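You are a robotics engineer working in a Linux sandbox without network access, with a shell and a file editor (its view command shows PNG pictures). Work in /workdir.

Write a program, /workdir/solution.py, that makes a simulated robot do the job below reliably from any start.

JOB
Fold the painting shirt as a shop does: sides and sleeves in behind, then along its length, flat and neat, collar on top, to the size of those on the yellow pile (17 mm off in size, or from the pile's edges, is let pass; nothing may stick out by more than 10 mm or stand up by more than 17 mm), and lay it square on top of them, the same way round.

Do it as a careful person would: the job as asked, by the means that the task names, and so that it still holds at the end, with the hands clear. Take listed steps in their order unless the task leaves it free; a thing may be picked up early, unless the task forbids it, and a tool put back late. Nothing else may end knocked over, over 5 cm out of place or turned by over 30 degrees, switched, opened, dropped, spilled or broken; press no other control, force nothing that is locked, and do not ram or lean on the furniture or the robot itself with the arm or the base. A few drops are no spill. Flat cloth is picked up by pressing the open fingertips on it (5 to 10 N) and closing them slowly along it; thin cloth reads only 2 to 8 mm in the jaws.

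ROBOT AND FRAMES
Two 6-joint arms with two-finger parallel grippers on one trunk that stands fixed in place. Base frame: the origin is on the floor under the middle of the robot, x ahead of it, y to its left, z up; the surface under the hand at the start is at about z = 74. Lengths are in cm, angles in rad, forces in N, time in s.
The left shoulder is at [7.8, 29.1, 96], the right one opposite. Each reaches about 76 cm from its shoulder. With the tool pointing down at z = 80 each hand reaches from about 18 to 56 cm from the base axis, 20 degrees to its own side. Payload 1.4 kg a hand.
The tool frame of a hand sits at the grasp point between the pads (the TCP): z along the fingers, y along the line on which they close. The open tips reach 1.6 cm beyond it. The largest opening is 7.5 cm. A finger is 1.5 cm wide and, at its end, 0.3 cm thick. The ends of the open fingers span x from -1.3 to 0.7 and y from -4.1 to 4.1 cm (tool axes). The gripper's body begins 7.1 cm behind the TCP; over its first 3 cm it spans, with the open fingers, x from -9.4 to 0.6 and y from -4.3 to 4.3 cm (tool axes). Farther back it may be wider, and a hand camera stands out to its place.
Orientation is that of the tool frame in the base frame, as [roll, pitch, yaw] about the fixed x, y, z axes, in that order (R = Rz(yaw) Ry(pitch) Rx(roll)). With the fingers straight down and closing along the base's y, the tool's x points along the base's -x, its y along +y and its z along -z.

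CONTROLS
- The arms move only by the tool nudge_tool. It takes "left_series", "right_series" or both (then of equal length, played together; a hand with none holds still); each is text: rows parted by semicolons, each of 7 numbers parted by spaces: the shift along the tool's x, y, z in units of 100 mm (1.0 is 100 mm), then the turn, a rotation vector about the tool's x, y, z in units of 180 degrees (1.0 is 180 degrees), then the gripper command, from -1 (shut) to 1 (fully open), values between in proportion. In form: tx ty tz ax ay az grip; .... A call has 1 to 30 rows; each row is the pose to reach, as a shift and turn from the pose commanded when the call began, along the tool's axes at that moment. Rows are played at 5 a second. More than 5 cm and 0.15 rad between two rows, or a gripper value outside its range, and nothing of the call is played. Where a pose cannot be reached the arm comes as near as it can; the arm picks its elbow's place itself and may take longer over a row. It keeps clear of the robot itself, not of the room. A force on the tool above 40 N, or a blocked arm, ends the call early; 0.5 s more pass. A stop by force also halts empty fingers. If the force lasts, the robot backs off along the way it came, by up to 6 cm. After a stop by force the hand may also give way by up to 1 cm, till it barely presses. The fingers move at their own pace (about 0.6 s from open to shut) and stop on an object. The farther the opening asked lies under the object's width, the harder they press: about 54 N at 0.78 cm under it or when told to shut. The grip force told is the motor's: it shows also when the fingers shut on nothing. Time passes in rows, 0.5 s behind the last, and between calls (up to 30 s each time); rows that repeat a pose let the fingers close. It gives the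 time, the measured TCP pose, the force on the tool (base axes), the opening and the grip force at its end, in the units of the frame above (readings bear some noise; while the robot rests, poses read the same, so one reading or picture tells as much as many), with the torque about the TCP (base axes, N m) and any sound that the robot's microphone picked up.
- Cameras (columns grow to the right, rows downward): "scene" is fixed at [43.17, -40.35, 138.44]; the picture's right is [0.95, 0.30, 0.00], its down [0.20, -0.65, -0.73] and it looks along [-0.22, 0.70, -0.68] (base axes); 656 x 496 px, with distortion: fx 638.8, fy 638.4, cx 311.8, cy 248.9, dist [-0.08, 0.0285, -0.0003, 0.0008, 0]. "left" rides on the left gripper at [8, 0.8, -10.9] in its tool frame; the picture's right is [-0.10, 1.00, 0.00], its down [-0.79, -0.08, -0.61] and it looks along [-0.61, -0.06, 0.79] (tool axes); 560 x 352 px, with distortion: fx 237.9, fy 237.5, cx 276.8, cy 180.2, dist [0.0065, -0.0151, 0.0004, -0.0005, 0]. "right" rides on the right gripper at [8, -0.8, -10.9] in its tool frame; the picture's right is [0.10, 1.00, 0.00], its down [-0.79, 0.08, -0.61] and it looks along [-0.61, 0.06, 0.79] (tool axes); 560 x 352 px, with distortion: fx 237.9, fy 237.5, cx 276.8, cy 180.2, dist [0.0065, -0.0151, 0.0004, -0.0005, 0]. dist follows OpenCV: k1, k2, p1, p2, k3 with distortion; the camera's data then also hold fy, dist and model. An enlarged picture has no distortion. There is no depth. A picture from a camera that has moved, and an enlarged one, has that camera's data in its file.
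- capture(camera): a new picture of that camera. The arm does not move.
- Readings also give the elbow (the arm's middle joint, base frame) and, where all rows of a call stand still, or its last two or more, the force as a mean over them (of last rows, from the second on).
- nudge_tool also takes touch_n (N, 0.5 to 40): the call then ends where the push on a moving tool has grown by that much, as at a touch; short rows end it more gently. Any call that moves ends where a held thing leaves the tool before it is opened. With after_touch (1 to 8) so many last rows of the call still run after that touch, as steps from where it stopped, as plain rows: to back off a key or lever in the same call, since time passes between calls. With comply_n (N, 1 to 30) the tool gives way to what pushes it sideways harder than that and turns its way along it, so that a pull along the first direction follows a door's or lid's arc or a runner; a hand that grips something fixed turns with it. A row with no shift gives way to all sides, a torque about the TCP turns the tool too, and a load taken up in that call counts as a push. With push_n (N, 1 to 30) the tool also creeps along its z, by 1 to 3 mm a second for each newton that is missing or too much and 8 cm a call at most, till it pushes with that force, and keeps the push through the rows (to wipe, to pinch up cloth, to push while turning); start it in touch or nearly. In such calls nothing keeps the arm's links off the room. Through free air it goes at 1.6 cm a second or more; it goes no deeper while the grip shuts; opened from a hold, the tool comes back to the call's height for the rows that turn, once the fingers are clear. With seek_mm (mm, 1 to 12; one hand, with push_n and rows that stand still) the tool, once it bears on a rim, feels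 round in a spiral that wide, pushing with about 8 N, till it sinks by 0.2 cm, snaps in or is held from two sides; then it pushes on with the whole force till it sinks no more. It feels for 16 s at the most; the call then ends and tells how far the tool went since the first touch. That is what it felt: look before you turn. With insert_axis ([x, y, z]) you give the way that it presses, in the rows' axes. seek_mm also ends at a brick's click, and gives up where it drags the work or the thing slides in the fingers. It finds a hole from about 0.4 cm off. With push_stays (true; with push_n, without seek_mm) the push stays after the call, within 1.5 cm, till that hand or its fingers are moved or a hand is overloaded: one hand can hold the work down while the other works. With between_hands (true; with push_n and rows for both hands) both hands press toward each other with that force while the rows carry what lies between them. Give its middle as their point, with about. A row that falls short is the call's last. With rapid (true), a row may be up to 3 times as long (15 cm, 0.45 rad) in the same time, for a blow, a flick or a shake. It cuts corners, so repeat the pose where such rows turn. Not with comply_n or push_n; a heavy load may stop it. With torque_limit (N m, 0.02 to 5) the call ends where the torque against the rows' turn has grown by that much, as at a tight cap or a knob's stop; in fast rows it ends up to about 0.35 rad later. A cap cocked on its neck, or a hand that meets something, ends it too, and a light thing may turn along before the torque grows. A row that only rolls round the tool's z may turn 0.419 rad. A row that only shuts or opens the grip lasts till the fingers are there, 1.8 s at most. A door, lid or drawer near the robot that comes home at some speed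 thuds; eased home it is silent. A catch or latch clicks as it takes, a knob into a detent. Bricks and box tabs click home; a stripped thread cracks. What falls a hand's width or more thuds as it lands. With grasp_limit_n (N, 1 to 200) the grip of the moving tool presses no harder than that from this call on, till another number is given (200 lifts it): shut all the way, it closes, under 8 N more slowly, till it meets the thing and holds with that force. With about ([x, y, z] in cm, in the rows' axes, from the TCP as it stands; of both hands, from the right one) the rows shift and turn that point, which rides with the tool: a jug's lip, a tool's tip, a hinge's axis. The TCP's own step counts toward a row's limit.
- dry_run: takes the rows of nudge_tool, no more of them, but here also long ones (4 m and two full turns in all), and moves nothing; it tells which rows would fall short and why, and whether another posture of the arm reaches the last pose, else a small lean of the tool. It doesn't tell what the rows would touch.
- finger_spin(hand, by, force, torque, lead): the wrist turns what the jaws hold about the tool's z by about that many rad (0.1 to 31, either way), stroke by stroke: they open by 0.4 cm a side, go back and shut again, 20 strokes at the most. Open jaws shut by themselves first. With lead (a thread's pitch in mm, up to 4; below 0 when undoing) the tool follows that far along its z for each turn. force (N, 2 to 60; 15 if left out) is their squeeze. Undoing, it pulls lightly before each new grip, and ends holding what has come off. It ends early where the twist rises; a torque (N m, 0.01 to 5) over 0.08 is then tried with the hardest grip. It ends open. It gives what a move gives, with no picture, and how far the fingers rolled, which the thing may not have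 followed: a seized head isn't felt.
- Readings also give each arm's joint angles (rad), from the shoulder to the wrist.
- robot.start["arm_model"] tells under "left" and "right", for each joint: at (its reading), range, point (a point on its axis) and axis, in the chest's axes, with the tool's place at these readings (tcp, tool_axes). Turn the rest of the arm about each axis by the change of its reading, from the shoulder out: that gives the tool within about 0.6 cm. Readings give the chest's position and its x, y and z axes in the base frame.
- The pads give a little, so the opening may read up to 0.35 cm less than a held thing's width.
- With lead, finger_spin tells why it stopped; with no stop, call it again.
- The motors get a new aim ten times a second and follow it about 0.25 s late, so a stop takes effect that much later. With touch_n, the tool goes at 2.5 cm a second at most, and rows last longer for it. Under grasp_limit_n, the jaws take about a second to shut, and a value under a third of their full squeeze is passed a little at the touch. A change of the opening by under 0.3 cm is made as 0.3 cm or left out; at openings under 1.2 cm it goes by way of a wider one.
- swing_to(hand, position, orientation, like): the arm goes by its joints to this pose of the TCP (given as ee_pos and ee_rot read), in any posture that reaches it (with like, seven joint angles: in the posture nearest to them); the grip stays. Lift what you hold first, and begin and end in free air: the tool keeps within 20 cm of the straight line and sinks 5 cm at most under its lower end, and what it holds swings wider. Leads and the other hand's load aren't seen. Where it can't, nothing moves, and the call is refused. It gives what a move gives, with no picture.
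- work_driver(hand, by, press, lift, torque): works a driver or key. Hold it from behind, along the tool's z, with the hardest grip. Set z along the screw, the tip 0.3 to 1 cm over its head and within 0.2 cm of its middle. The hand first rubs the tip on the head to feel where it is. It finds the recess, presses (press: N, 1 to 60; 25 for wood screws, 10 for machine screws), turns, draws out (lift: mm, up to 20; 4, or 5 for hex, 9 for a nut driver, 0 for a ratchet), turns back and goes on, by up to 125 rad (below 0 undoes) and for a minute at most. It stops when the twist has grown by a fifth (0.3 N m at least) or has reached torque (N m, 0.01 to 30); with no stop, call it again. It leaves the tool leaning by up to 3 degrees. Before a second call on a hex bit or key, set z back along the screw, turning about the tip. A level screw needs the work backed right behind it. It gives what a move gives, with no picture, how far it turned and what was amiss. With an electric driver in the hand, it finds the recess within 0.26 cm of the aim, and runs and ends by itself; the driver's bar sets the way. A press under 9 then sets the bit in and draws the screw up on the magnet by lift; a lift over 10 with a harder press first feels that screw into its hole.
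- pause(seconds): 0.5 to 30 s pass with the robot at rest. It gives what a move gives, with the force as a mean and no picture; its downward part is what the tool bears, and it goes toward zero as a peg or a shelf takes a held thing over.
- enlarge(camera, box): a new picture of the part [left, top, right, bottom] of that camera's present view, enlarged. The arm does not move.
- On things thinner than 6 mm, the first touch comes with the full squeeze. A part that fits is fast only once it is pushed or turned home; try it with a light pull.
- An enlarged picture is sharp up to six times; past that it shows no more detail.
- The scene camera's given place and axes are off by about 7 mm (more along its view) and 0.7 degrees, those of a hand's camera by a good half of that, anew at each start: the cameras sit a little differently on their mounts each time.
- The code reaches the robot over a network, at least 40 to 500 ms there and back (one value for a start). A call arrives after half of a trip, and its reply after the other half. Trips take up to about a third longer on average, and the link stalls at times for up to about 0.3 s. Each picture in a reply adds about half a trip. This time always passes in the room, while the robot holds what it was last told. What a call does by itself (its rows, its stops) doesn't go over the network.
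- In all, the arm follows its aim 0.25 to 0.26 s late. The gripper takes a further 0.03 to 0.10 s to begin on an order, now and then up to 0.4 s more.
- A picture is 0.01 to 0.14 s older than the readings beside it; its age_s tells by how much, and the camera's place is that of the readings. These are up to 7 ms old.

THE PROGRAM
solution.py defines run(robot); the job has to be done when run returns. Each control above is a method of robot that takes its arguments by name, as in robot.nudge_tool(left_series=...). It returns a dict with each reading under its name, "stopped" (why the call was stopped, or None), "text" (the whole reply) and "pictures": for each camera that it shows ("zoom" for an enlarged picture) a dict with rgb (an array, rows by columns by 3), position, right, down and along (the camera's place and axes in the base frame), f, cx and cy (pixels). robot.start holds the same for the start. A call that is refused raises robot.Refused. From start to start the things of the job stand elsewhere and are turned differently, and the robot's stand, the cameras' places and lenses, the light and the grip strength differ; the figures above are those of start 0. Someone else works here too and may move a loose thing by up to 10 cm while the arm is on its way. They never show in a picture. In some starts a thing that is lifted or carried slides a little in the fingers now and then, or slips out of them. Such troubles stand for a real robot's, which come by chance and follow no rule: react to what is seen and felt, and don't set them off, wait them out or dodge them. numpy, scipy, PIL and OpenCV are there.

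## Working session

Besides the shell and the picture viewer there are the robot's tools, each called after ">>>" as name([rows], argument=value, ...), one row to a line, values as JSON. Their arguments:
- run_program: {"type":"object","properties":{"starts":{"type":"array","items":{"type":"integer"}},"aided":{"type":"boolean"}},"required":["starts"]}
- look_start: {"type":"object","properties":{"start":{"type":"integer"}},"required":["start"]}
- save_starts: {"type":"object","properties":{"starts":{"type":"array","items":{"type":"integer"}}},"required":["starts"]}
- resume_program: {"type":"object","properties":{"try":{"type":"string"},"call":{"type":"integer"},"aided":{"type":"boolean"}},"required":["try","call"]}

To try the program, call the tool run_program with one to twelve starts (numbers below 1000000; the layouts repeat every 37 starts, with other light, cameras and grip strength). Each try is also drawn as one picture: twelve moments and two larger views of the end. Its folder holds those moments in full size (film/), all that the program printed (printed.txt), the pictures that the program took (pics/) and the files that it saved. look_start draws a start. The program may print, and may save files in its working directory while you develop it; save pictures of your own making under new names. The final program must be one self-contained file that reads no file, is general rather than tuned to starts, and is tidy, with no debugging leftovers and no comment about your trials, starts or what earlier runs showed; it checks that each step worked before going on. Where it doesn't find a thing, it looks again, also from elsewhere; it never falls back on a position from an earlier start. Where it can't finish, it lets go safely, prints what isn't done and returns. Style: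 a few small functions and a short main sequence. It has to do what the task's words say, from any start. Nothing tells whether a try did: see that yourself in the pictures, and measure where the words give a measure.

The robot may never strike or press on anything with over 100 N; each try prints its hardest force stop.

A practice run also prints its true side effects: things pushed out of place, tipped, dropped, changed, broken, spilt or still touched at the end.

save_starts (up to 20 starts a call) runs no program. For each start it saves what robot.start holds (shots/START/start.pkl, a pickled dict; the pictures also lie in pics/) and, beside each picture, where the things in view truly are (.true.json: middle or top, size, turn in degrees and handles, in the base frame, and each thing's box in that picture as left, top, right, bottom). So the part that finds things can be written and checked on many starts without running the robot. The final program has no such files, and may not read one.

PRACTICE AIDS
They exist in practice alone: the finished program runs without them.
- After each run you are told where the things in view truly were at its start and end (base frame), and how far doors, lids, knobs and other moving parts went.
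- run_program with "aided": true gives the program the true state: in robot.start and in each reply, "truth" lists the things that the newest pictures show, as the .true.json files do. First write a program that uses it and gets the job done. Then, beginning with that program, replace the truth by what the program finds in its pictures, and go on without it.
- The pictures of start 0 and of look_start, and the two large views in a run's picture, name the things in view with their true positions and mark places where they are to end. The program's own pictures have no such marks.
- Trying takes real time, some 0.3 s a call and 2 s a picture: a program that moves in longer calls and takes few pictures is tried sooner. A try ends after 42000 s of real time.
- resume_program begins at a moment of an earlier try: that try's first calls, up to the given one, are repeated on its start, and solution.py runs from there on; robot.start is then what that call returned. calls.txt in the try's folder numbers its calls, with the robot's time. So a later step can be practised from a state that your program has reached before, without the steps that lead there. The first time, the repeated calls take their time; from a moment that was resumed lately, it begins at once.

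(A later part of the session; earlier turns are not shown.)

View /workdir/pics/ALL.png

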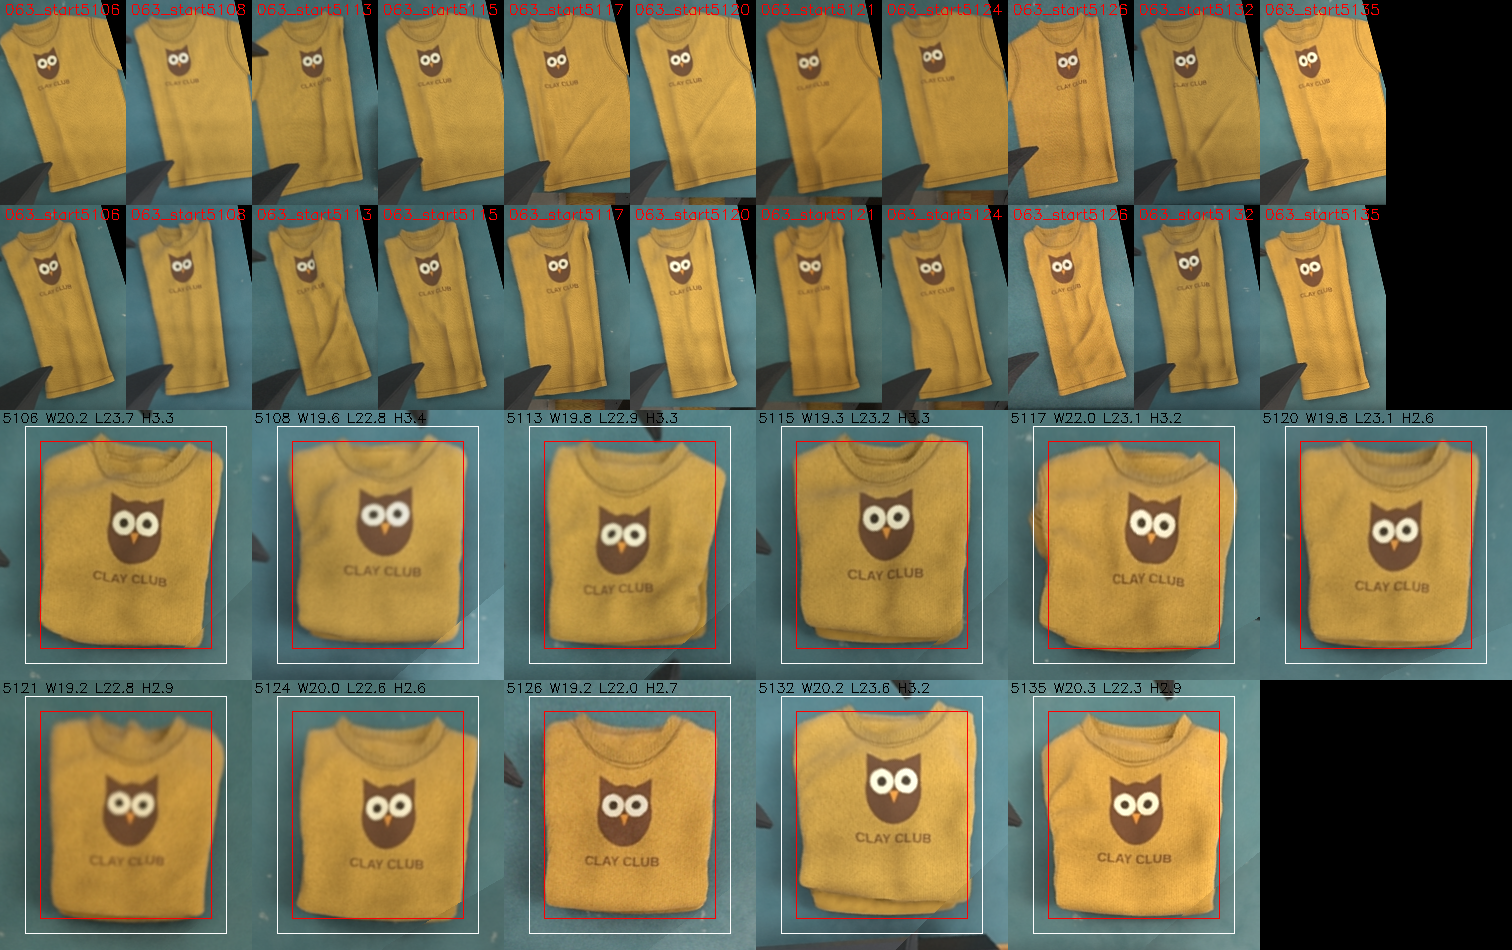

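```bash
cd /workdir && ls && cat runs/063_start5110/log.txt | tail -30; wc -l src/*.py
```

```text
D.pkl
D3.pkl
ab.py
all.sh
bl.py
build.py
cen.py
common.py
cor.py
crop.py
dbuild.sh
dif.py
dold.py
dp.py
dsol.py
ed.py
fa.py
fin.py
final.py
ft.py
g1.py
g2.py
ga.pkl
ga.py
gv.py
held.py
hv.npy
hv.py
kin.py
la.py
lean.py
lean.txt
lean2.py
lv.py
lv2.py
m0.txt
m1.txt
m2.txt
m3.txt
mkstate32.py
mkviews.py
mock.py
mont.py
off.py
old
pb.py
pics
pl.py
q.sh
raw.py
reg.py
reg.txt
reg2.py
reg3.py
rel.py
rg.py
rg2.py
rg3.py
rg4.py
rg5.py
rl.py
runs
sc.py
seq.py
shots
side.py
sk2.py
skew.npy
skew.py
sn.py
solution.py
sq.sh
sq1.sh
src
st36.pkl
start0
summ.py
sz.py
t1.py
t10.py
t11.py
t12.py
t13.py
t14.py
t15.py
t16.py
t17.py
t18.py
t2.py
t4.py
t5.py
t6.py
t7.py
t8.py
t9.py
tab.pkl
tab.py
tops.sh
un.py
undef.py
vis.py
wb.npy
wb.py
wb2.py
wr.py
wr2.py
None
travel via left [-0.4   0.01  1.82  1.16  0.86  1.4 ] [-0.39  0.53  2.06  0.46  0.62  1.7 ]
travel via left [-0.36  0.09  1.73  1.15  0.87  1.4 ] [-0.36  0.58  1.96  0.48  0.62  1.7 ]
travel via left [-0.4   0.09  1.74  1.16  0.86  1.4 ] [-0.38  0.59  1.96  0.5   0.62  1.7 ]
Not done: folding the shirt onto the pile; the spread shirt was not found.
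real 103.73273968696594
  445 src/core.py
   51 src/dbg.py
   42 src/deep.py
   13 src/e1.py
   11 src/e1_plain.py
   22 src/e2.py
  263 src/job.py
   36 src/main.py
  281 src/plan.py
   10 src/r1.py
   21 src/r2.py
    9 src/r3.py
  191 src/see.py
 1395 total
```

```bash
cd /workdir && cat src/core.py src/plan.py
```

```text
"""Fold the painting shirt as a shop does and lay it on the yellow pile.

The shirt stays face up. Each side is lifted by its crease, so that it hangs down and ends behind.
The narrow shirt is then lifted by its middle and laid, doubled, on the pile. If both hands do not
reach the pile, it is slid nearer for this and back afterwards. Lengths are in cm.
"""
import re
from contextlib import contextmanager
from copy import copy
from itertools import product

import cv2
import numpy as np
from scipy import ndimage as ndi
from scipy.cluster.hierarchy import fclusterdata
from scipy.optimize import least_squares
from scipy.spatial.transform import Rotation

TABLE = 74.0
CLOTH = 74.25
UP = np.array([0.0, 0.0, 1.0])
TIP = np.array([0.2, 0.0, 1.6])     # between the fingertips, in tool axes
OPEN = 7.5
EMPTY = 0.1     # shut jaws that read less than this hold nothing
JOINTS = [0, 1, 3, 4, 5, 6]
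STIFFNESS = np.array([260, 260, 200, 45, 28, 28]) * 100.0     # N cm per rad
DEGREE = np.radians(1)
# An arm's errors: joint offsets, its mount, its camera's mount, and each joint's share of its lag.
USUAL_ERRORS = np.r_[np.zeros(10), -0.6 * DEGREE, np.zeros(7), [0.3] * 6]
ERROR_SPREAD = np.r_[DEGREE * np.array([0.5, 0.7, 0.6, 2.5, 1.5, 2]), 0.7, 0.4, 0.4,
                     DEGREE * np.array([0.4, 0.6, 0.1]), [0.3] * 3, [0.3 * DEGREE] * 3, [0.2] * 6]
PARKED = np.array([-0.3, -0.1, 1.9, 1.1, 1.57, 0.0])
# Half outline of the spread shirt: (from the hem, from the centre line).
HALF = np.array([(0, 16.65), (26.4, 16.65), (24.8, 20.7), (33.9, 26.1), (41, 14.5),
                 (44.2, 6.4), (45.2, 5.4), (44, 3.5), (43.5, 0)])
OUTLINE = np.r_[HALF, (HALF[:-1] * [1, -1])[::-1]]
EYES = np.array([32.7, 0.0])
# Outline of a folded shirt of the pile, from its middle, and the heights at which such outlines lie.
HALF_FOLDED = np.array([(-11, 2), (-10.6, 7.6), (-9.8, 8.4), (-3, 8.9), (8.1, 9.05), (9.2, 7.9),
                        (9.8, 6), (11, 4.9), (10, 3), (9.7, 0)])
FOLDED = np.r_[HALF_FOLDED, (HALF_FOLDED[:-1] * [1, -1])[::-1]]
PILE_HALF = np.array([11.4, 9.4])
FOLDED_EYES = np.array([-0.45, 0.25])
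# Where the hands' cameras look at the spread shirt from: (back, outward, up, wrist roll).
OUTLOOKS = ((15, 14, 40, -1.4), (6, 8, 36, -1.7), (20, 6, 30, -0.4), (22, -4, 34, 0.7), (14, -18, 30, -0.6),
            (10, 0, 26, 0.9), (2, 4, 34, 1.7), (18, 14, 44, 1.4), (10, 18, 27, 1.7))
LAYERS = (75.2, 77.3, 79.6)
PILE_SEARCH = np.array([(38, -40, TABLE), (52, -25, TABLE), (40, 35, TABLE)])
# The side creases, from the centre line at the hem and at the shoulder; the cross crease, from the hem.
FIRST_CREASE, SECOND_CREASE, CROSS_CREASE = (7.6, 9.8), (7.1, 9.5), 22.2
# For the cross fold: each hand's distance from the centre line, and the height of the ridge that they hold.
HALF_GRIP, RIDGE = 3.9, 8.4
# The way of the doubled shirt, from its cross crease and from the pile's middle:
# (toward the collar, height, tilt, pull to each side, extra leans of the hands).
SPLAYED = (0.12, -0.02)
LIFTING = ((0, 0), (0.8, 4, 0, 0.5), (6, 18.2, 0.44, 0.5, SPLAYED), (6, 23.7, 0.55, 0.5, SPLAYED))
LAYING = ((10.3, 23.7, 0.55, 0.5, SPLAYED), (9.7, 21.2, 0.55, 0.5, SPLAYED), (1.4, 9.7, 0.4, 0.5, SPLAYED),
          (-4.8, 6.4, 0.52, 0.7), (-6.1, 9.4, 0.42, 3), (-7.3, 14.2, 0.2, 4))
# Where the folded shirt is pressed flat, from its middle.
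PAT_SPOTS = ((5, 4.8), (5, -4.8), (0, -4.8), (0, 4.8), (-5, 4.8), (-5, -4.8), (-9.7, -4.8), (-9.7, 4.8),
             (-7.5, 5.3), (-2.5, 5.5), (2.5, 5.5), (7, 5.5), (6, 0), (1, 0),
             (7, -5.5), (2.5, -5.5), (-2.5, -5.5), (-7.5, -5.3), (-8, -2.8), (-8, 3.6), (-4, 3.4),
             (-1, -3), (-3, -3.3), (-5, -3.6), (-7, -3.9), (-9, -3.9))
TOLERANCE = 1.7


class Failed(Exception):
    """A step could not be done."""


# ---------------------------------------------------------------- geometry

def turn(vector):
    return cv2.Rodrigues(np.asarray(vector, float))[0]


def turn_vector(matrix):
    return Rotation.from_matrix(matrix).as_rotvec()


def unit(vector):
    return vector / np.linalg.norm(vector, axis=-1, keepdims=True)


def heading(angle):
    return np.array([np.cos(angle), np.sin(angle), 0.0])


class Frame:
    """A place on the table: u points toward the collar, v to the left of it."""

    def __init__(self, x, y, angle):
        self.origin = np.array([x, y, TABLE])
        self.angle = angle
        self.u, self.v = heading(angle), heading(angle + np.pi / 2)

    def at(self, a, b, height=0.0):
        return self.origin + a * self.u + b * self.v + height * UP

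    def local(self, points):
        return (points - self.origin) @ np.array([self.u, self.v]).T

    def moved(self, a, b, angle=0.0):
        return Frame(*self.at(a, b)[:2], self.angle + angle)

    def way_to(self, other):
        return np.r_[self.local(other.origin), other.angle - self.angle]

    def values(self):
        return [*self.origin[:2], self.angle]


def outside(points, polygon):
    """Signed distance of each point from a clockwise polygon; outside is positive."""
    sides = np.roll(polygon, -1, 0) - polygon
    rel = points[:, None] - polygon
    share = np.clip((rel * sides).sum(2) / (sides * sides).sum(1), 0, 1)
    gap = rel - share[..., None] * sides
    length = np.linalg.norm(gap, axis=2)
    i, k = np.arange(len(points)), length.argmin(1)
    return length[i, k] * np.sign(gap[i, k, 1] * sides[k, 0] - gap[i, k, 0] * sides[k, 1])


def minimise(miss, seed, low, high):
    """Least squares within bounds; miss takes a stack of trial values."""
    def slope(x):
        values = miss(x + 1e-6 * np.eye(len(x) + 1, len(x)))
        return (values[:-1] - values[-1]).T / 1e-6
    return least_squares(lambda x: miss(x[None])[0], np.clip(seed, low + 1e-3, high - 1e-3), slope,
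                         (low, high), max_nfev=40, ftol=1e-3, xtol=1e-5).x


# -------------------------------------------------------------------- arms

class Arm:
    """Kinematics of one arm, with the errors of its joints, its mount and its camera's mount."""

    def __init__(self, name, start):
        model = start["arm_model"][name]
        self.name, self.side = name, 1 if name == "left" else -1
        chest = np.array(start["chest position"])
        self.zero = np.array(model["at"])[JOINTS]
        self.low, self.high = np.array(model["range"])[JOINTS].T
        self.points = np.array(model["point"])[JOINTS] + chest
        self.axes = np.array([unit(a) for a in np.array(model["axis"])[JOINTS]])
        self.tool = Rotation.from_matrix(np.array(model["tool_axes"]).T).as_matrix()
        self.tip = np.array(model["tcp"]) + chest + self.tool @ TIP
        self.errors = USUAL_ERRORS
        self.read(start)
        self.aim, self.opening = self.joints, OPEN
        tip, axes = self.forward(self.joints)
        eye, view = given_pose(start["pictures"][name])
        self.eye, self.view = axes.T @ (eye - tip), axes.T @ view

    def read(self, reply):
        self.joints = np.array(reply[self.name + "_joint angles"])[JOINTS]
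        self.force = np.array(reply[self.name + "_ft_force"])
        self.width = reply[self.name + "_grip_width"]

    def chain(self, joints, errors):
        """Fingertips, tool axes and a point on each joint, for one posture or a stack of them."""
        angles = (joints + errors[:6] - self.zero)[..., None, None]
        cross = np.cross(np.eye(3), self.axes[:, None])
        spins = np.eye(3) + np.sin(angles) * cross + (1 - np.cos(angles)) * (cross @ cross)
        rot, points = turn(errors[9:12]), [self.points[0] + errors[6:9] + 0 * angles[..., 0, 0, :]]
        for i, link in enumerate(np.diff(np.r_[self.points, [self.tip]], axis=0)):
            rot = rot @ spins[..., i, :, :]
            points.append(points[-1] + rot @ link)
        return points[-1], rot @ self.tool, np.stack(points, axis=-2)

    def forward(self, joints):
        """The fingertips and the tool's axes, as the robot reads them."""
        return self.chain(joints, 0 * self.errors)[:2]

    def true(self, joints):
        """The fingertips and the tool's axes, as they truly are."""
        return self.chain(joints, self.errors)[:2]

    def pose(self):
        return self.true(self.joints + self.errors[18:] * (self.aim - self.joints))

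    def rows_between(self, first, second):
        (p, a), (q, b) = self.forward(first), self.forward(second)
        return 1 + int(max(np.linalg.norm(q - p) / 4.5, np.linalg.norm(turn_vector(a.T @ b)) / 0.14))

    def camera(self, joints, errors):
        tip, axes = self.chain(joints, errors)[:2]
        return tip + axes @ (self.eye + errors[12:15]), axes @ turn(errors[15:18]) @ self.view

    def solve(self, tip, axes, seed):
        """The joint readings that truly give this pose, as nearly as the arm can."""
        def miss(joints):
            at, rot = self.true(joints)
            return np.c_[at - tip, 6 * (rot - axes).reshape(-1, 9), 60 * np.maximum(0.42 - joints[:, 2], 0)]
        return minimise(miss, seed, self.low + 0.005, self.high - 0.005)

    def shifted(self, joints, shift):
        tip, axes = self.true(joints)
        return self.solve(tip + shift, axes, joints)

    def pressing(self, joints, force):
        """The aim that makes the soft joints press straight down with this force."""
        levers = (self.forward(joints + 1e-6 * np.eye(6))[0] - self.forward(joints)[0])[:, 2] / 1e-6
        return np.clip(joints - force * levers / STIFFNESS, self.low + 0.005, self.high - 0.005)

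    def solve_view(self, eye, target, roll):
        """Joint readings that put the camera near eye, with target above the fingers."""
        def miss(joints):
            at, view = self.camera(joints, self.errors)
            sight = view @ unit(np.array([0, -0.36, 1.0]))
            return np.c_[at - eye, 100 * (sight - unit(target - at)), 4 * (joints[:, 5] - roll)]
        return minimise(miss, [0.3, 0.3, 1.4, 1.2, 1.5, roll], self.low + 0.06, self.high - 0.06)

    def solve_top_view(self, target, bearing, height):
        """Joint readings that put the camera over target, the fingers pointing along bearing."""
        def miss(joints):
            at, view = self.camera(joints, self.errors)
            sight = view @ unit(np.array([0, -0.28, 1.0]))
            return np.c_[(at - target - height * UP) * [0.5, 0.5, 1], 100 * (sight - unit(target - at)),
                         40 * view[..., 0] @ heading(bearing), 60 * np.maximum(0.5 - joints[:, 2], 0)]
        away = target - self.points[0]
        seed = [-self.side * np.arctan2(away[1], away[0]), 0.3, 1.2, 0.6, 1.57, 0]
        return minimise(miss, seed, self.low + 0.06, self.high - 0.06)


def hand_axes(yaw, lean=0.0, tilt=0.0):
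    """Fingers down, the camera looking along yaw; leant that way, then tilted to its left."""
    return turn(UP * yaw) @ turn([tilt, 0, 0]) @ turn([0, -lean, 0]) @ np.diag([-1.0, 1.0, -1.0])


def nearly_reached(why):
    """Whether a move ended early only because a row fell a little short."""
    short = np.array(re.findall(r"short by ([\d.]+) cm and ([\d.]+) rad", why), float)
    return len(short) > 0 and (short <= (0.6, 0.1)).all()


class Rig:
    """Both arms, moved by the true poses of their fingertips."""

    def __init__(self, robot):
        self.robot = robot
        self.left, self.right = self.arms = [Arm(name, robot.start) for name in ("left", "right")]
        self.pile = self.scene = None
        self.trunk_room = 3.0

    def take(self, reply, moved):
        """Note the readings; gives why the move ended early, if it did."""
        for arm in self.arms:
            arm.read(reply)
        self.t = reply["t"]  #DEBUG
        why = reply["stopped"] or "; ".join(re.findall("out of reach.*", reply["text"]))
        if why:
            print("STOP", why[:40], why[40:][-110:], [(a.width, a.force.tolist()) for a in moved])  #DEBUG
            for arm in moved:
                arm.aim = arm.joints
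        return why

    def swing(self, arm, joints):
        tip, axes = arm.forward(joints)
        reply = self.robot.swing_to(
            hand=arm.name, position=(tip - axes @ TIP).tolist(),
            orientation=Rotation.from_matrix(axes).as_euler("xyz").tolist(),
            like=np.insert(joints, 2, 0.0).tolist())
        arm.aim = joints
        if self.take(reply, [arm]):
            raise Failed("the %s arm was stopped on its way" % arm.name)

    def series(self, arm, rows):
        tip0, axes0 = arm.forward(arm.aim)
        text = []
        for *joints, opening in rows:
            tip, axes = arm.forward(joints)
            shift = axes0.T @ (tip - axes @ TIP - tip0) + TIP
            row = [*shift / 10, *turn_vector(axes0.T @ axes) / np.pi, 2 * opening / OPEN - 1]
            text.append(" ".join("%.5f" % value for value in row))
        return "; ".join(text)

    def play(self, rows, false_alarms=5):
        """Play {arm: [(joints, opening), ...]}, adding rows where a step is too long."""
        full = {arm: [np.r_[arm.aim, arm.opening]] for arm in rows}
        for step in zip(*rows.values()):
            count = max(arm.rows_between(full[arm][-1][:6], row[0]) for arm, row in zip(rows, step))
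            for arm, row in zip(rows, step):
                full[arm].extend(np.linspace(full[arm][-1], np.r_[row], count + 1)[1:])
        for first in range(1, max(map(len, full.values())), 30):
            part = {arm: full[arm][first:first + 30] for arm in rows}
            reply = self.robot.nudge_tool(**{arm.name + "_series": self.series(arm, part[arm]) for arm in rows})
            for arm in rows:
                arm.aim, arm.opening = part[arm][-1][:6], part[arm][-1][6]
            why = self.take(reply, rows)
            if not why:
                continue
            still_held = "left the tool" in why and min(arm.width for arm in rows) > EMPTY
            if not false_alarms or not (still_held or nearly_reached(why)):
                raise Failed("a move ended early: " + why)
            row = first + int(re.search(r"row (\d+)|$", why)[1] or len(part[arm])) - 1
            if nearly_reached(why):
                for arm in rows:
                    arm.aim, arm.opening = full[arm][row][:6], full[arm][row][6]
                row += 1
            return self.play({arm: [(rest[:6], rest[6]) for rest in full[arm][row:]] for arm in rows}, false_alarms - 1)


# ------------------------------------------------------------------ vision

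def given_pose(picture):
    axes = np.array([picture["right"], picture["down"], picture["along"]]).T
    return np.array(picture["position"], float), Rotation.from_matrix(axes).as_matrix()


def rays(picture, pixels):
    if not len(pixels):
        return np.zeros((0, 3))
    lens = np.array([[picture["f"], 0, picture["cx"]],
                     [0, picture.get("fy", picture["f"]), picture["cy"]], [0, 0, 1]])
    flat = cv2.undistortPoints(np.asarray(pixels, float).reshape(-1, 1, 2), lens,
                               np.array(picture.get("dist", np.zeros(5)), float))[:, 0]
< truncated lines 318-402 >
...):
    return rig.robot.capture(camera="scene")["pictures"]["scene"]


def disturbed(rig):
    """Whether the fixed camera shows bare table where cloth lay at the last look."""
    picture = scene(rig)
    red, green, _ = channels(picture)
    table, tint = colours(picture)[1], (green - red) / (green + red + 1)
    table &= tint > 0.7 * np.median(tint[table])     # the dark hands take on a little of the table's tint
    bared = ndi.binary_erosion(colours(rig.scene)[0] & table, iterations=2).sum()
    print('changed', bared)  #DEBUG
    return bared > 300


def thin(items, count):
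    return items[::max(1, len(items) // count)]


def edge_points(views, height):
    return np.concatenate([on_plane(view.edges[::2], view.camera(), height) for view in views])


def eye_points(views, height, near, within=5):
    """The points of the owl's eyes, if they show near this place."""
    points = np.concatenate([on_plane(view.eyes, view.camera(), height) for view in views])
    points = points[np.linalg.norm((points - near)[:, :2], axis=1) < within]
    return points if len(points) > 30 else None


def robust_fit(terms, guess, spread, scales):
    """Gauss-Newton over terms (indices, function), held to guess by spread; outliers fade out."""
    x = np.array(guess, float)
    for scale in scales:
        normal, pull = np.eye(len(x)), (guess - x) / spread
        for index, function in terms:
            miss = function(x[index])
            slope = np.array([function(x[index] + nudge) - miss
                              for nudge in np.diag(spread[index] * 1e-5)]) / 1e-5
            weighted = slope / (1 + (miss / scale) ** 2) / scale ** 2
            normal[np.ix_(index, index)] += weighted @ slope.T
            pull[index] -= weighted @ miss
        x += spread * np.linalg.solve(normal, pull)
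    return x


# ---------------------------------------------------------------- planning

# Balls that cover the hand (place in tool axes, radius) and the arm (link, along, above, radius).
HAND = np.array([(9, 0, -13.8, 1.9), (4, 0, -13.5, 1), (-1.5, 5, -8.8, 1.5), (-1.5, -5, -8.8, 1.5),
                 (-8.4, 3.5, -8.4, 2.1), (-8.4, -3.5, -8.4, 2.1), (-4.5, 0, -11, 3.5), (-4.6, 0, -18, 3.7)])
LINKS = np.array([(1, 11, 0, 3.7), (1, 16, 0, 3.7), (1, 21.5, 0.8, 5.2), (2, 1.5, 3.5, 7.5), (2, 11, 3, 3.8),
                  (2, 16, 2.5, 3.8), (2, 22, 0.8, 4.7), (3, 0.7, -0.3, 5.1), (3, 7.4, 3.1, 3.7), (3, 9.9, 2.3, 3.8)])
RADII = np.r_[HAND[:, 3], LINKS[:, 3]]


def balls(arm, joints, true=False):
    tip, axes, points = arm.chain(np.atleast_2d(joints), true * arm.errors)
    link = LINKS[:, 0].astype(int)
    along = unit(np.diff(points, axis=1))
    above = np.cross(along, unit(np.cross(UP, along[:, :1])))
    return np.concatenate([tip[:, None] + HAND[:, :3] @ axes.swapaxes(1, 2),
                           points[:, link] + along[:, link] * LINKS[:, 1:2] + above[:, link] * LINKS[:, 2:3]], 1)


def box_gaps(centres, low, high):
    return np.linalg.norm(centres - np.clip(centres, low, high), axis=-1) - RADII


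def arm_gaps(first, second):
    return (np.linalg.norm(first[:, :, None] - second[:, None], axis=3) - RADII).min(2) - RADII


def intrusion(rig, postures):
    """How much too near each ball is to the table, the wall, the pile, the trunk or the other arm."""
    read = [balls(arm, joints) for arm, joints in postures.items()]
    gaps = []
    for (arm, joints), centres in zip(postures.items(), read):
        true = balls(arm, joints, True)
        gaps += [true[..., 2] - RADII - TABLE - 1.2, 48 - true[..., 1] - RADII]
        if rig.pile:
            on_pile = np.concatenate([rig.pile.local(true), true[..., 2:]], axis=2)
            gaps += [box_gaps(on_pile, [-12, -10, 0], [12, 10, 78.2]) - 1.2]
        gaps += [box_gaps(points, [-20, -49, 0], [15, 49, 85.3]) - room
                 for points, room in ((true, 2.3), (centres, rig.trunk_room))]
        gaps += [box_gaps(centres, [6, y, 0], [6, y, 97])[:, :count] - radius
                 for y, count, radius in ((30 * arm.side, len(HAND), 7), (-30 * arm.side, None, 9.5))]
    if len(read) == 2:
        apart = arm_gaps(*read)
        gaps += [apart - 2.2, 0.025 * (apart.min(1, keepdims=True) - 8)]
    return np.maximum(-np.concatenate(gaps, axis=1), 0)


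def reach(rig, goals, seeds, level=False):
    """Joints that bring each hand's fingertips to its goal (tip, axes), leaning as they must."""
    def miss(stack):
        postures = dict(zip(goals, np.split(stack, len(goals), axis=1)))
        terms = [8 * intrusion(rig, postures)]
        for arm, joints in postures.items():
            (tip, axes), (at, rot) = goals[arm], arm.true(joints)
            terms += [4 * (at - tip), (rot - axes)[..., 1] * ([6, 6, 80] if level else 3),
                      1.5 * (rot - axes)[..., 2], 60 * np.maximum(0.5 - joints[:, 2:3], 0)]
        return np.concatenate(terms + [0.15 * (stack - seed)], axis=1)
    seed = np.concatenate([seeds[arm] for arm in goals])
    low, high = np.concatenate([(arm.low + 0.04, arm.high - 0.04) for arm in goals], axis=1)
    best = minimise(miss, seed, low, high)
    return dict(zip(goals, np.split(best, len(goals)))), np.linalg.norm(miss(best[None])[0, :-len(seed)])


def first_guess(arm, tip, yaw):
    away = tip - arm.points[0]
    bearing = np.arctan2(away[1], away[0])
    roll = (yaw - bearing + np.pi) % (2 * np.pi) - np.pi
    return np.array([-arm.side * bearing, 0.8, 1.5, 0.7, 1.57, arm.side * roll])


def between(keys, counts):
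    """The first key, then the rows from each key to the next, counts of them each time."""
    return np.concatenate([keys[:1]] + [np.linspace(a, b, n + 1)[1:] for a, b, n in zip(keys, keys[1:], counts)])


def line(middle, yaw, tilt=0.0, taut=0.0, leans=(0.0, 0.0)):
    """A row of a plan: a line that the hands hold, pulled taut at each end, with their extra leans."""
    return np.array([*middle, yaw, tilt, taut, *leans])


def line_goals(grips, row, aside=0.0):
    """Poses of the hands that hold the line at {arm: (offset from its middle, lean, roll)}."""
    middle, (yaw, tilt, taut), extra = row[:3], row[3:6], dict(left=row[6], right=row[7])
    return {arm: (middle + (offset + np.sign(offset) * taut) * heading(yaw) + [0, aside * arm.side, 0],
                  hand_axes(yaw, lean + extra[arm.name], tilt) @ turn(UP * roll))
            for arm, (offset, lean, roll) in grips.items()}


def first_postures(rig, grips, row):
    """Postures for the first row, found by bringing the hands in from their own sides."""
    postures = {arm: first_guess(arm, tip, row[3] + grips[arm][2])
                for arm, (tip, _) in line_goals(grips, row, 16).items()}
    for aside in (16, 8, 3, 0):
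        postures, miss = reach(rig, line_goals(grips, row, aside), postures, level=aside < 5)
    return postures, miss


def trace(rig, grips, rows, first, level):
    """Postures and misses along the rows; a row that came out badly is solved again from the next one."""
    steps = [first]
    for row in rows[1:]:
        steps.append(reach(rig, line_goals(grips, row), steps[-1][0], level))
    for i in range(len(rows) - 2, 0, -1):
        if steps[i][1] > steps[i + 1][1] + 0.5:
            again = reach(rig, line_goals(grips, rows[i]), steps[i + 1][0], level)
            steps[i] = min(steps[i], again, key=lambda step: step[1])
    return [postures for postures, _ in steps], np.array([miss for _, miss in steps])


def either_way(grips):
    """These grips {arm: (offset, lean)} with each hand either way round."""
    return [{arm: (*grips[arm], roll) for arm, roll in zip(grips, rolls)}
            for rolls in product((0, np.pi), repeat=len(grips))]


def holds(rig, row, choices):
    """(grips, postures, miss) for each choice of grips, the easiest first."""
    return sorted(((grips, *first_postures(rig, grips, row)) for grips in choices), key=lambda hold: hold[2])


def plan(rig, rows, choices, level=False):
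    """The best path of postures along rows, among the choices of hold."""
    starts = holds(rig, rows[0], choices)
    paths = [trace(rig, grips, rows, first, level) for grips, *first in starts if first[1] < starts[0][2] + 1]
    path, misses = min(paths, key=lambda found: found[1][0] + found[1].max() + found[1].mean())
    print('plan', len(paths), misses[0].round(1), misses.max().round(1), misses.argmax(), misses[-1].round(1), 'gap', len(path[0]) > 1 and np.min([arm_gaps(*[balls(a, q) for a, q in p.items()]).min() for p in path]).round(1))  #DEBUG
    if misses.max() > 8:
        raise Failed("the hands do not reach")
    return path


def shifted(postures, shift):
    return {arm: arm.shifted(joints, shift) for arm, joints in postures.items()}


def follow(rig, path, opening=0.0):
    """Move along path; where one arm comes after the other, in steps too short to catch it up."""
    steps = [{arm: arm.aim for arm in path[0]}]
    for postures in path:
        last, count = steps[-1], 1
        if len(postures) == 2:
            ends = [balls(arm, [last[arm], postures[arm]]) for arm in postures]
            gaps = arm_gaps(ends[0][[0, 1, 0, 1]], ends[1][[0, 1, 1, 0]]).min(1)
            count = int(np.clip(1 + 3.5 * (gaps[:2].min() - gaps.min()) / max(gaps[:2].min() - 1, 1), 1, 5))
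        steps += [{arm: last[arm] + (postures[arm] - last[arm]) * (i + 1) / count for arm in last}
                  for i in range(count)]
    rig.play({arm: [(postures[arm], opening) for postures in steps[1:]] for arm in path[0]})


def travel(rig, arm, joints):
    """Swing to a posture, unless the way there comes too near something."""
    near = intrusion(rig, {arm: np.linspace(arm.aim, joints, 14)}).max(1)
    if near.max() > near[0] + 0.6:
        print('travel via', arm.name, arm.aim.round(2), joints.round(2))  #DEBUG
        return False
    try:
        rig.swing(arm, joints)
    except rig.robot.Refused:
        print('refused', arm.name, joints.round(2))  #DEBUG
        return False
    return True


def park(rig):
    for arm in rig.arms + rig.arms[:1]:
        if abs(arm.aim - PARKED).max() > 0.05:
            travel(rig, arm, PARKED)


def set_opening(rig, arms, opening):
    if any(arm.opening != opening for arm in arms):
        follow(rig, [{arm: arm.aim for arm in arms}], opening)


def approach(rig, poses, seeds, opening):
    """Bring the hands above these poses, each from its own side, the nearer one first."""
    set_opening(rig, poses, opening)
    for aside in (5, 10, 16):
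        goals = {arm: (tip + [0, aside * arm.side, 9], axes) for arm, (tip, axes) in poses.items()}
        above = reach(rig, goals, seeds)[0]
        if all(travel(rig, arm, above[arm]) for arm in sorted(poses, key=lambda arm: poses[arm][0][0])):
            return
    raise Failed("the hands found no way to the shirt")


def press(rig, touch, force, free, opening):
    """Press the open fingertips down from the postures in which they touch, until they bear this force."""
    push, rows = dict.fromkeys(touch, force), [touch]
    for _ in range(4):
        follow(rig, rows + [{arm: arm.pressing(touch[arm], push[arm]) for arm in touch}], opening)
        print('press', *['%s %.2f %.1f %.1f' % (a.name, push[a], a.pose()[0][2] - TABLE, a.force[2] - free[a]) for a in touch])  #DEBUG
        short = {arm: force - (arm.force[2] - free[arm]) for arm in touch}
        if max(short.values()) < 2.5:
            break
        push, rows = {arm: push[arm] + max(short[arm], 0) for arm in touch}, []


def rehearse(rig, path):
    """Ask the robot whether this path keeps clear of its trunk; if not, later plans leave more room."""
    rows = {arm.name + "_series": rig.series(arm, [np.r_[postures[arm], 0] for postures in path[:30]])
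            for arm in path[0]}
    if "robot's body" in rig.robot.dry_run(**rows)["text"]:
        rig.trunk_room += 1
        raise Failed("the hands would meet the trunk")


def bite(rig, touch, free, opening, force, thickness):
    """Press the open fingertips on the cloth and close them slowly, until they hold this much."""
    widths = np.r_[np.arange(opening, 0, -0.7)[1:], 0]
    for harder in (0, 2, 4):
        press(rig, touch, force + harder, free, opening)
        try:
            rig.play({arm: [(arm.shifted(arm.aim, UP * 0.03 * (i % 2)), width) for i, width in enumerate(widths, 1)]
                      for arm in touch})
        except Failed:
            continue
        print('shut', rig.t, *['%s %.2f %s' % (a.name, a.width, (a.pose()[0] - a.true(touch[a])[0]).round(2)) for a in touch])  #DEBUG
        touch = {arm: joints for arm, joints in touch.items() if arm.width < thickness}
        if not touch:
            break
    check_hold(rig)


def pinch(rig, path, openings, force, thickness):
    """Take up the cloth where path begins. With two openings: raise a ridge, then take all of it."""
    postures = path[0]
    poses = {arm: arm.true(joints) for arm, joints in postures.items()}
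    approach(rig, poses, postures, openings[0])
    follow(rig, [shifted(postures, height * UP) for height in (4, 2.5)], openings[0])
    rehearse(rig, path)
    if disturbed(rig):
        raise Failed("something was moved")
    free = {arm: arm.force[2] for arm in postures}
    touch = {arm: arm.shifted(postures[arm], (poses[arm][0] - arm.pose()[0]) * [0.7, 0.7, 0] + 0.35 * UP)
             for arm in postures}
    bite(rig, touch, free, openings[0], force, thickness)
    for opening in openings[1:]:
        follow(rig, [shifted(touch, height * UP) for height in (0, 4, 4)])
        follow(rig, [shifted(touch, height * UP) for height in (4, 4, 4, 4, 4, 4, 3, 1.5)], opening)
        print('over', *['%s %s' % (a.name, (a.pose()[0] - poses[a][0]).round(2)) for a in postures])  #DEBUG
        bite(rig, touch, free, opening, force, thickness)
        print('deep', *['%s %s' % (a.name, (a.pose()[0] - poses[a][0]).round(2)) for a in postures])  #DEBUG


def check_hold(rig):
    if min(arm.width for arm in rig.arms) < EMPTY:
        raise Failed("a hand holds no cloth")


def withdraw(rig):
    """Open the hands where they are, lift them clear and park them."""
    arms = [arm for arm in rig.arms if abs(arm.aim - PARKED).max() > 0.05]
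    for lift in (0, 5, 7) if arms else ():
        aims = {arm: arm.aim for arm in arms}
        goals = {arm: (arm.true(arm.aim)[0] + lift * UP, arm.true(arm.aim)[1]) for arm in arms}
        try:
            follow(rig, [reach(rig, goals, aims)[0] if lift else aims], max(3, *(arm.opening for arm in arms)))
        except (Failed, rig.robot.Refused):
            continue
    park(rig)


def release(rig, path, opening):
    try:
        follow(rig, path, opening)
    except Failed:
        withdraw(rig)


def attempt(rig, step, *arguments):
    """Do a step and park the hands; if it fails, let go first. Tells whether it went through."""
    try:
        step(rig, *arguments)
    except (Failed, rig.robot.Refused) as error:
        print("Drawing back:", error)
        withdraw(rig)
        return False
    park(rig)
    return True
```

```bash
cd /workdir && cat src/job.py src/main.py
```

```text
# ----------------------------------------------------------------- folding

def crease_line(place, side, crease):
    """The line that lies so far from the shirt's middle at its hem and at its shoulder."""
    return place.moved(21.3, side * np.mean(crease), side * (crease[1] - crease[0]) / 42)


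def side_holds(rig):
    return [grips for a in (16.5, -16.5) for grips in either_way({rig.left: (a, 0), rig.right: (-a, 0)})]


def first_side(rig, shirt):
    """The side away from the pile, unless the other one is much easier to reach, now or afterwards."""
    def effort(side):
        crease = crease_line(shirt.place, side, FIRST_CREASE)
        miss = holds(rig, line(crease.origin, crease.angle), side_holds(rig))[0][2]
        aside = abs(work_place(shirt.place, side).at(21.5, 0)[1] - 8)
        return miss + 0.2 * aside + 1.5 * (side * rig.pile.origin[1] > 0)
    return min((1, -1), key=effort)


def work_place(place, side):
    """Where the first fold lays the shirt down, so that both hands reach it well afterwards."""
    middle, angle = place.at(21.5, 0), np.clip(place.angle, 0.17, 0.26)
    x = max(middle[0] - 4, min(middle[0], 43))
    goal = Frame(x, 9 - 2 * side + 0.8 * (x - 43), angle).moved(-21.5, 0)
    drag = min(side * (goal.at(a, 0) - place.at(a, 0))[1] for a in (0, 43))
    return Frame(goal.origin[0], goal.origin[1] + side * max(0, -drag), angle)


@contextmanager
def or_lay_back(rig, path):
    """If something fails while the cloth hangs from the hands, lower it back along this path."""
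    try:
        yield
    except Failed:
        away = [sum(np.linalg.norm(postures[arm] - arm.joints) for arm in postures) for postures in path]
        follow(rig, path[max(np.argmin(away), 1):0:-1])
        raise


def carry(rig, path):
    with or_lay_back(rig, path):
        follow(rig, path[1:])
        print('held', [(a.width, (a.pose()[0] - a.true(a.aim)[0]).round(1).tolist()) for a in rig.arms])  #DEBUG
        check_hold(rig)


def tuck_side(rig, start, end, side, drag):
    """Lift the shirt by a crease, so that the side hangs down, and lay it over that side."""
    stages = ((start, 2, 5, 0), (start, 11, 16, 0), (end, 16, 18, 0), (end, 15.5, 14.5, 0), (end, 4, 3.3, 0.14),
              (end, -drag, 1.2, 0.2), (end, -drag - 2, 4, 0.2), (end, -drag - 2, 10, 0.1))
    keys = [line(start.origin, start.angle)]
    keys += [line(place.at(0, -side * inward, height), place.angle, -side * tilt, taut=1)
             for place, inward, height, tilt in stages]
    counts = [2, 4, 2 + int(np.linalg.norm((keys[3] - keys[2])[:3]) / 4), 1, 6, 3, 2, 2]
    path = plan(rig, between(keys, counts), side_holds(rig))
    pinch(rig, path, openings=(4,), force=8, thickness=0.24)
    carry(rig, path[:-4])
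    release(rig, path[-5:], 2.5)


def fold_side(rig, shirt, side, crease):
    """Fold one side in behind; gives the shirt as it is seen to lie afterwards."""
    for _ in range(3):
        goal, drag = (shirt.place, 2.4) if shirt.folds else (work_place(shirt.place, side), 3.7)
        start, end = (crease_line(place, side, crease) for place in (shirt.place, goal))
        if attempt(rig, tuck_side, start, end, side, drag):
            return measure_shirt(rig, Shirt(goal.moved(0, side * 4.5), {**shirt.folds, side: np.array(crease)}))
        shirt = measure_shirt(rig, shirt)
        find_pile(rig, shirt)
    raise Failed("a side could not be folded in")


def cross_grips(rig):
    """How the hands hold the narrow shirt: close together, so that they also hold both sleeves."""
    return {rig.left: (-HALF_GRIP, 0.82, 0), rig.right: (HALF_GRIP, -0.52, 0)}


def across(place, a, height, *hold):
    return line(place.at(a, 0, height), place.angle - np.pi / 2, *hold)


def laying_keys(pile):
    """The way over the pile; close to the trunk, the hands end higher and more upright."""
    cramped = np.clip((32.5 - pile.origin[0]) / 2.5, 0, 1) * np.array([0.4, 1, -0.18])
    return [across(pile, *(key[:3] + (i > 2) * cramped), *key[3:]) for i, key in enumerate(LAYING)]


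def lifting_path(rig, shirt):
    """The way from the middle of the narrow shirt up, until it hangs double, and over the pile."""
    left, right = shirt.folds[1], shirt.folds[-1]
    crease = shirt.place.moved(CROSS_CREASE, (left - right).mean() / 2, np.diff(left - right)[0] / 86)
    keys = [across(crease, *key) for key in LIFTING] + laying_keys(rig.pile)[:1]
    return plan(rig, between(keys, [2, 5, 2, 10]), [cross_grips(rig)])


def laying_path(rig, turned):
    """The way down onto the pile and the way off it, for a shirt that is turned so in the hands."""
    goal = rig.pile.moved(-10.3, 0.5, -0.025 - 0.45 * turned).moved(10.3, 0)
    path = plan(rig, between(laying_keys(goal), [3, 6, 3, 2, 2]), [cross_grips(rig)])
    return path[:-4], path[-5:]


def collar_turn(rig, shirt):
    """How far the collar has turned, now that the ridge has drawn it toward the hands."""
    def miss(x):
        return outside(neck.moved(*x).local(points) + HALF[-1], shirt.outline())

    neck = shirt.place.moved(HALF[-1, 0] - RIDGE, -1)
    view = View(rig, rig.right)
    keep(rig, [view], neck.origin, 'G')  #DEBUG
    points = edge_points([view], CLOTH + 0.45)
    points = points[(abs(neck.local(points) - [2.5, 0]) < [4, 12]).all(1)]
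    ahead, _, turned = robust_fit([(np.arange(3), miss)], np.zeros(3), np.array([3, 2, 0.2]), (3, 2, 1.5, 1.5, 1.5))
    print('collar', len(points), ahead.round(1), np.degrees(turned).round(1))  #DEBUG
    if ahead > 3:
        raise Failed("the hands took up too little cloth")
    return np.clip(turned, -0.15, 0.15)


def watch_pile(rig):
    """With the shirt hanging over it: if the pile has left its place, go by its owl."""
    view = View(rig, rig.right)
    keep(rig, [view], rig.pile.origin, 'H')  #DEBUG
    eyes = eye_points([view], LAYERS[1] + 0.5, rig.pile.origin, 14)
    shift = np.zeros(2) if eyes is None else rig.pile.local(eyes).mean(0) - FOLDED_EYES
    print('owl', shift.round(1))  #DEBUG
    if np.linalg.norm(shift) > 3:
        rig.pile = rig.pile.moved(*shift)


def drape(rig, shirt):
    """Fold the shirt along its length and lay it on the pile."""
    laying_path(rig, 0)     # fails before the shirt is touched if the pile is out of reach
    lifting = lifting_path(rig, shirt)
    pinch(rig, lifting, openings=(6, 7.3), force=10, thickness=0.45)
    turned = collar_turn(rig, shirt)
    carry(rig, lifting)
    watch_pile(rig)
    with or_lay_back(rig, lifting):
        down, away = laying_path(rig, turned)
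    follow(rig, down)
    keep(rig, [View(rig, rig.right)], rig.pile.origin, 'L')  #DEBUG
    check_hold(rig)
    release(rig, away, 3)


def fold_onto_pile(rig, shirt):
    for _ in range(3):
        for _ in range(2):
            slide_pile(rig, shirt, within_reach(rig))
        TAG[0] = 'N'; save(rig, shirt=(shirt.place.values(), shirt.folds)); TAG[0] = 'L'  #DEBUG
        if attempt(rig, drape, shirt):
            return
        shirt = measure_shirt(rig, shirt)
        find_pile(rig, shirt)
    raise Failed("the shirt could not be laid on the pile")


def pat(rig):
    """Press the folded shirt flat with the open fingertips, spot by spot."""
    arm = nearer_arm(rig, rig.pile.origin)
    spots = [line(rig.pile.at(a, b, 5), rig.pile.angle) for a, b in PAT_SPOTS]
    path = plan(rig, spots, either_way({arm: (0, 0)}), level=True)
    approach(rig, {arm: arm.true(path[0][arm])}, path[0], 5)
    rows = []
    for touch in path:
        above, near, down = shifted(touch, 5.5 * UP), shifted(touch, 1.5 * UP), {arm: arm.pressing(touch[arm], 5)}
        rows += [above, above, near, touch, down, down, near, above, above]
    follow(rig, rows + [shifted(path[-1], 11 * UP)], 5)


def pile_outline(rig, views):
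    """The edge points that hang together with the pile; the floor beyond the table looks yellow too."""
    points = rig.pile.local(edge_points(views, LAYERS[2]))
    points = points[(abs(points) < PILE_HALF + 4).all(1)]
    on_pile = outside(points, FOLDED) < 1
    if on_pile.sum() < 50:
        raise Failed("the pile's edges do not show")
    groups = fclusterdata(points, 1, "distance")
    return points[np.isin(groups, groups[on_pile])]


def inspect(rig):
    """Look whether the shirt lies face up on the pile and keeps to its edges."""
    views = look_down(rig, [nearer_arm(rig, rig.pile.origin)], rig.pile.at(0, 0, 5), (0.7, -0.7))
    if eye_points(views, LAYERS[2] + 0.6, rig.pile.origin, 4) is None:
        raise Failed("the shirt does not lie face up in the middle of the pile")
    low, high = np.percentile(pile_outline(rig, views), (0.5, 99.5), axis=0)
    print("The pile with the shirt on it measures %.1f by %.1f cm." % tuple(high - low))
    if np.max([-low - PILE_HALF, high - PILE_HALF, high - low - 2 * PILE_HALF]) > TOLERANCE:
        raise Failed("the shirt reaches too far over the pile's edges")


# ---------------------------------------------------------------- the pile

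def within_reach(rig):
    """Among the places to which the pile can be slid sideways, a near one that both hands reach well."""
    def effort(place):
        trial = copy(rig)
        trial.pile = place
        high, low = (first_postures(trial, cross_grips(rig), laying_keys(place)[i])[1] for i in (0, 3))
        way = np.linalg.norm(place.origin - rig.pile.origin)
        return 2 * high + low + 0.5 * max(0, 31 - place.origin[0]) + 0.03 * way + 0.4 * (way > 0)

    inward = -np.sign(rig.pile.origin[1])
    arcs = [(inward * way, way * curve * DEGREE) for way in np.arange(4, abs(rig.pile.origin[1]) - 20, 3)
            for curve in np.linspace(-2.2, 2.2, 9)]
    places = [rig.pile.moved(-way * np.sin(swing / 2), way * np.cos(swing / 2), swing) for way, swing in arcs]
    places = [place for place in places if abs(place.origin[1]) < 36 and abs(place.angle - 0.15) < 0.3]
    return min([rig.pile] + places, key=effort)


def push_pile(rig, goal):
    """Push the pile's lowest shirt to goal with the open fingers, along an arc."""
    now, arm = rig.pile, nearer_arm(rig, rig.pile.origin)
    way = goal.origin - now.origin
    length = np.linalg.norm(way)
    swing = np.clip(goal.angle - now.angle, -2.7 * DEGREE * length, 2.7 * DEGREE * length)
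    face = min(range(4), key=lambda face: way @ heading(now.angle + swing / 2 + face * np.pi / 2))
    edge = PILE_HALF[face % 2] + 0.4

    def row(share, gap, height):
        middle = now.origin + share * way + share * (1 - share) * swing / 2 * np.cross(way, UP)
        place = Frame(*middle[:2], now.angle + share * swing + face * np.pi / 2)
        return line(place.at(edge + gap, 0, height), place.angle)

    rows = [row(0, 3.5, 9), row(0, 3.5, 5), row(0, 3.5, 1.6), row(0, 2, 1.3), row(0, 1, 1.3),
            *[row(share, 0, 0.9) for share in np.linspace(0, 1, 2 + int(length / 1.2))],
            row(1, 0, 0.9), row(1, 3, 1), row(1, 4, 6), row(1, 4, 14)]
    rig.pile = None
    try:
        path = plan(rig, rows, [{arm: (0, -0.25, 0)}], level=True)
        approach(rig, {arm: arm.true(path[0][arm])}, path[0], OPEN)
        follow(rig, path[:2], OPEN)
        if disturbed(rig):
            raise Failed("something was moved")
        sag = 0
        for first in range(2, len(path), 3):
            on_table = arm.force[2] > 6
            sag = max(sag + (0.5 if on_table else -0.2), arm.true(arm.aim)[0][2] - arm.pose()[0][2])
            follow(rig, [shifted(postures, sag * UP) for postures in path[first:first + 3]], OPEN)
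            print('pz %.1f %.0f' % (arm.pose()[0][2] - TABLE, arm.force[2]))  #DEBUG
    finally:
        rig.pile = goal


def slide_pile(rig, shirt, goal):
    """Unless the pile is near goal, push it there and look where it has got to."""
    if np.linalg.norm(goal.origin - rig.pile.origin) > 2.9:
        print('push to', fmt(goal.values()))  #DEBUG
        attempt(rig, push_pile, goal)
        find_pile(rig, shirt)


def put_pile_back(rig, shirt, home):
    for _ in range(3):
        slide_pile(rig, shirt, home)
    if np.linalg.norm(home.origin - rig.pile.origin) > 4.5:
        raise Failed("the pile is not back in its place")


# ----------------------------------------------------------------- the job

@contextmanager
def safely(rig, job):
    try:
        yield
    except (Failed, rig.robot.Refused) as error:
        print("Not done: %s; %s." % (job, error))
        withdraw(rig)


def run(robot):
    rig, home = Rig(robot), None
    with safely(rig, "folding the shirt onto the pile"):
        shirt = Shirt(find_shirt(rig), {})
        find_pile(rig, shirt)
        side = first_side(rig, shirt)
        TAG[0] = 'A'  #DEBUG
        shirt = fold_side(rig, shirt, side, FIRST_CREASE)
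        report_shirt(shirt.place); TAG[0] = 'B'  #DEBUG
        shirt = fold_side(rig, shirt, -side, SECOND_CREASE)
        report_shirt(shirt.place); TAG[0] = 'N'  #DEBUG
        find_pile(rig, shirt)
        home = rig.pile
        fold_onto_pile(rig, shirt)
        shirt = None
        check(rig, 'C')  #DEBUG
        attempt(rig, pat)
        TAG[0] = 'E'  #DEBUG
        inspect(rig)
    extra(rig); TAG[0] = 'D'  #DEBUG
    if home:
        with safely(rig, "putting the pile back"):
            put_pile_back(rig, shirt, home)
```

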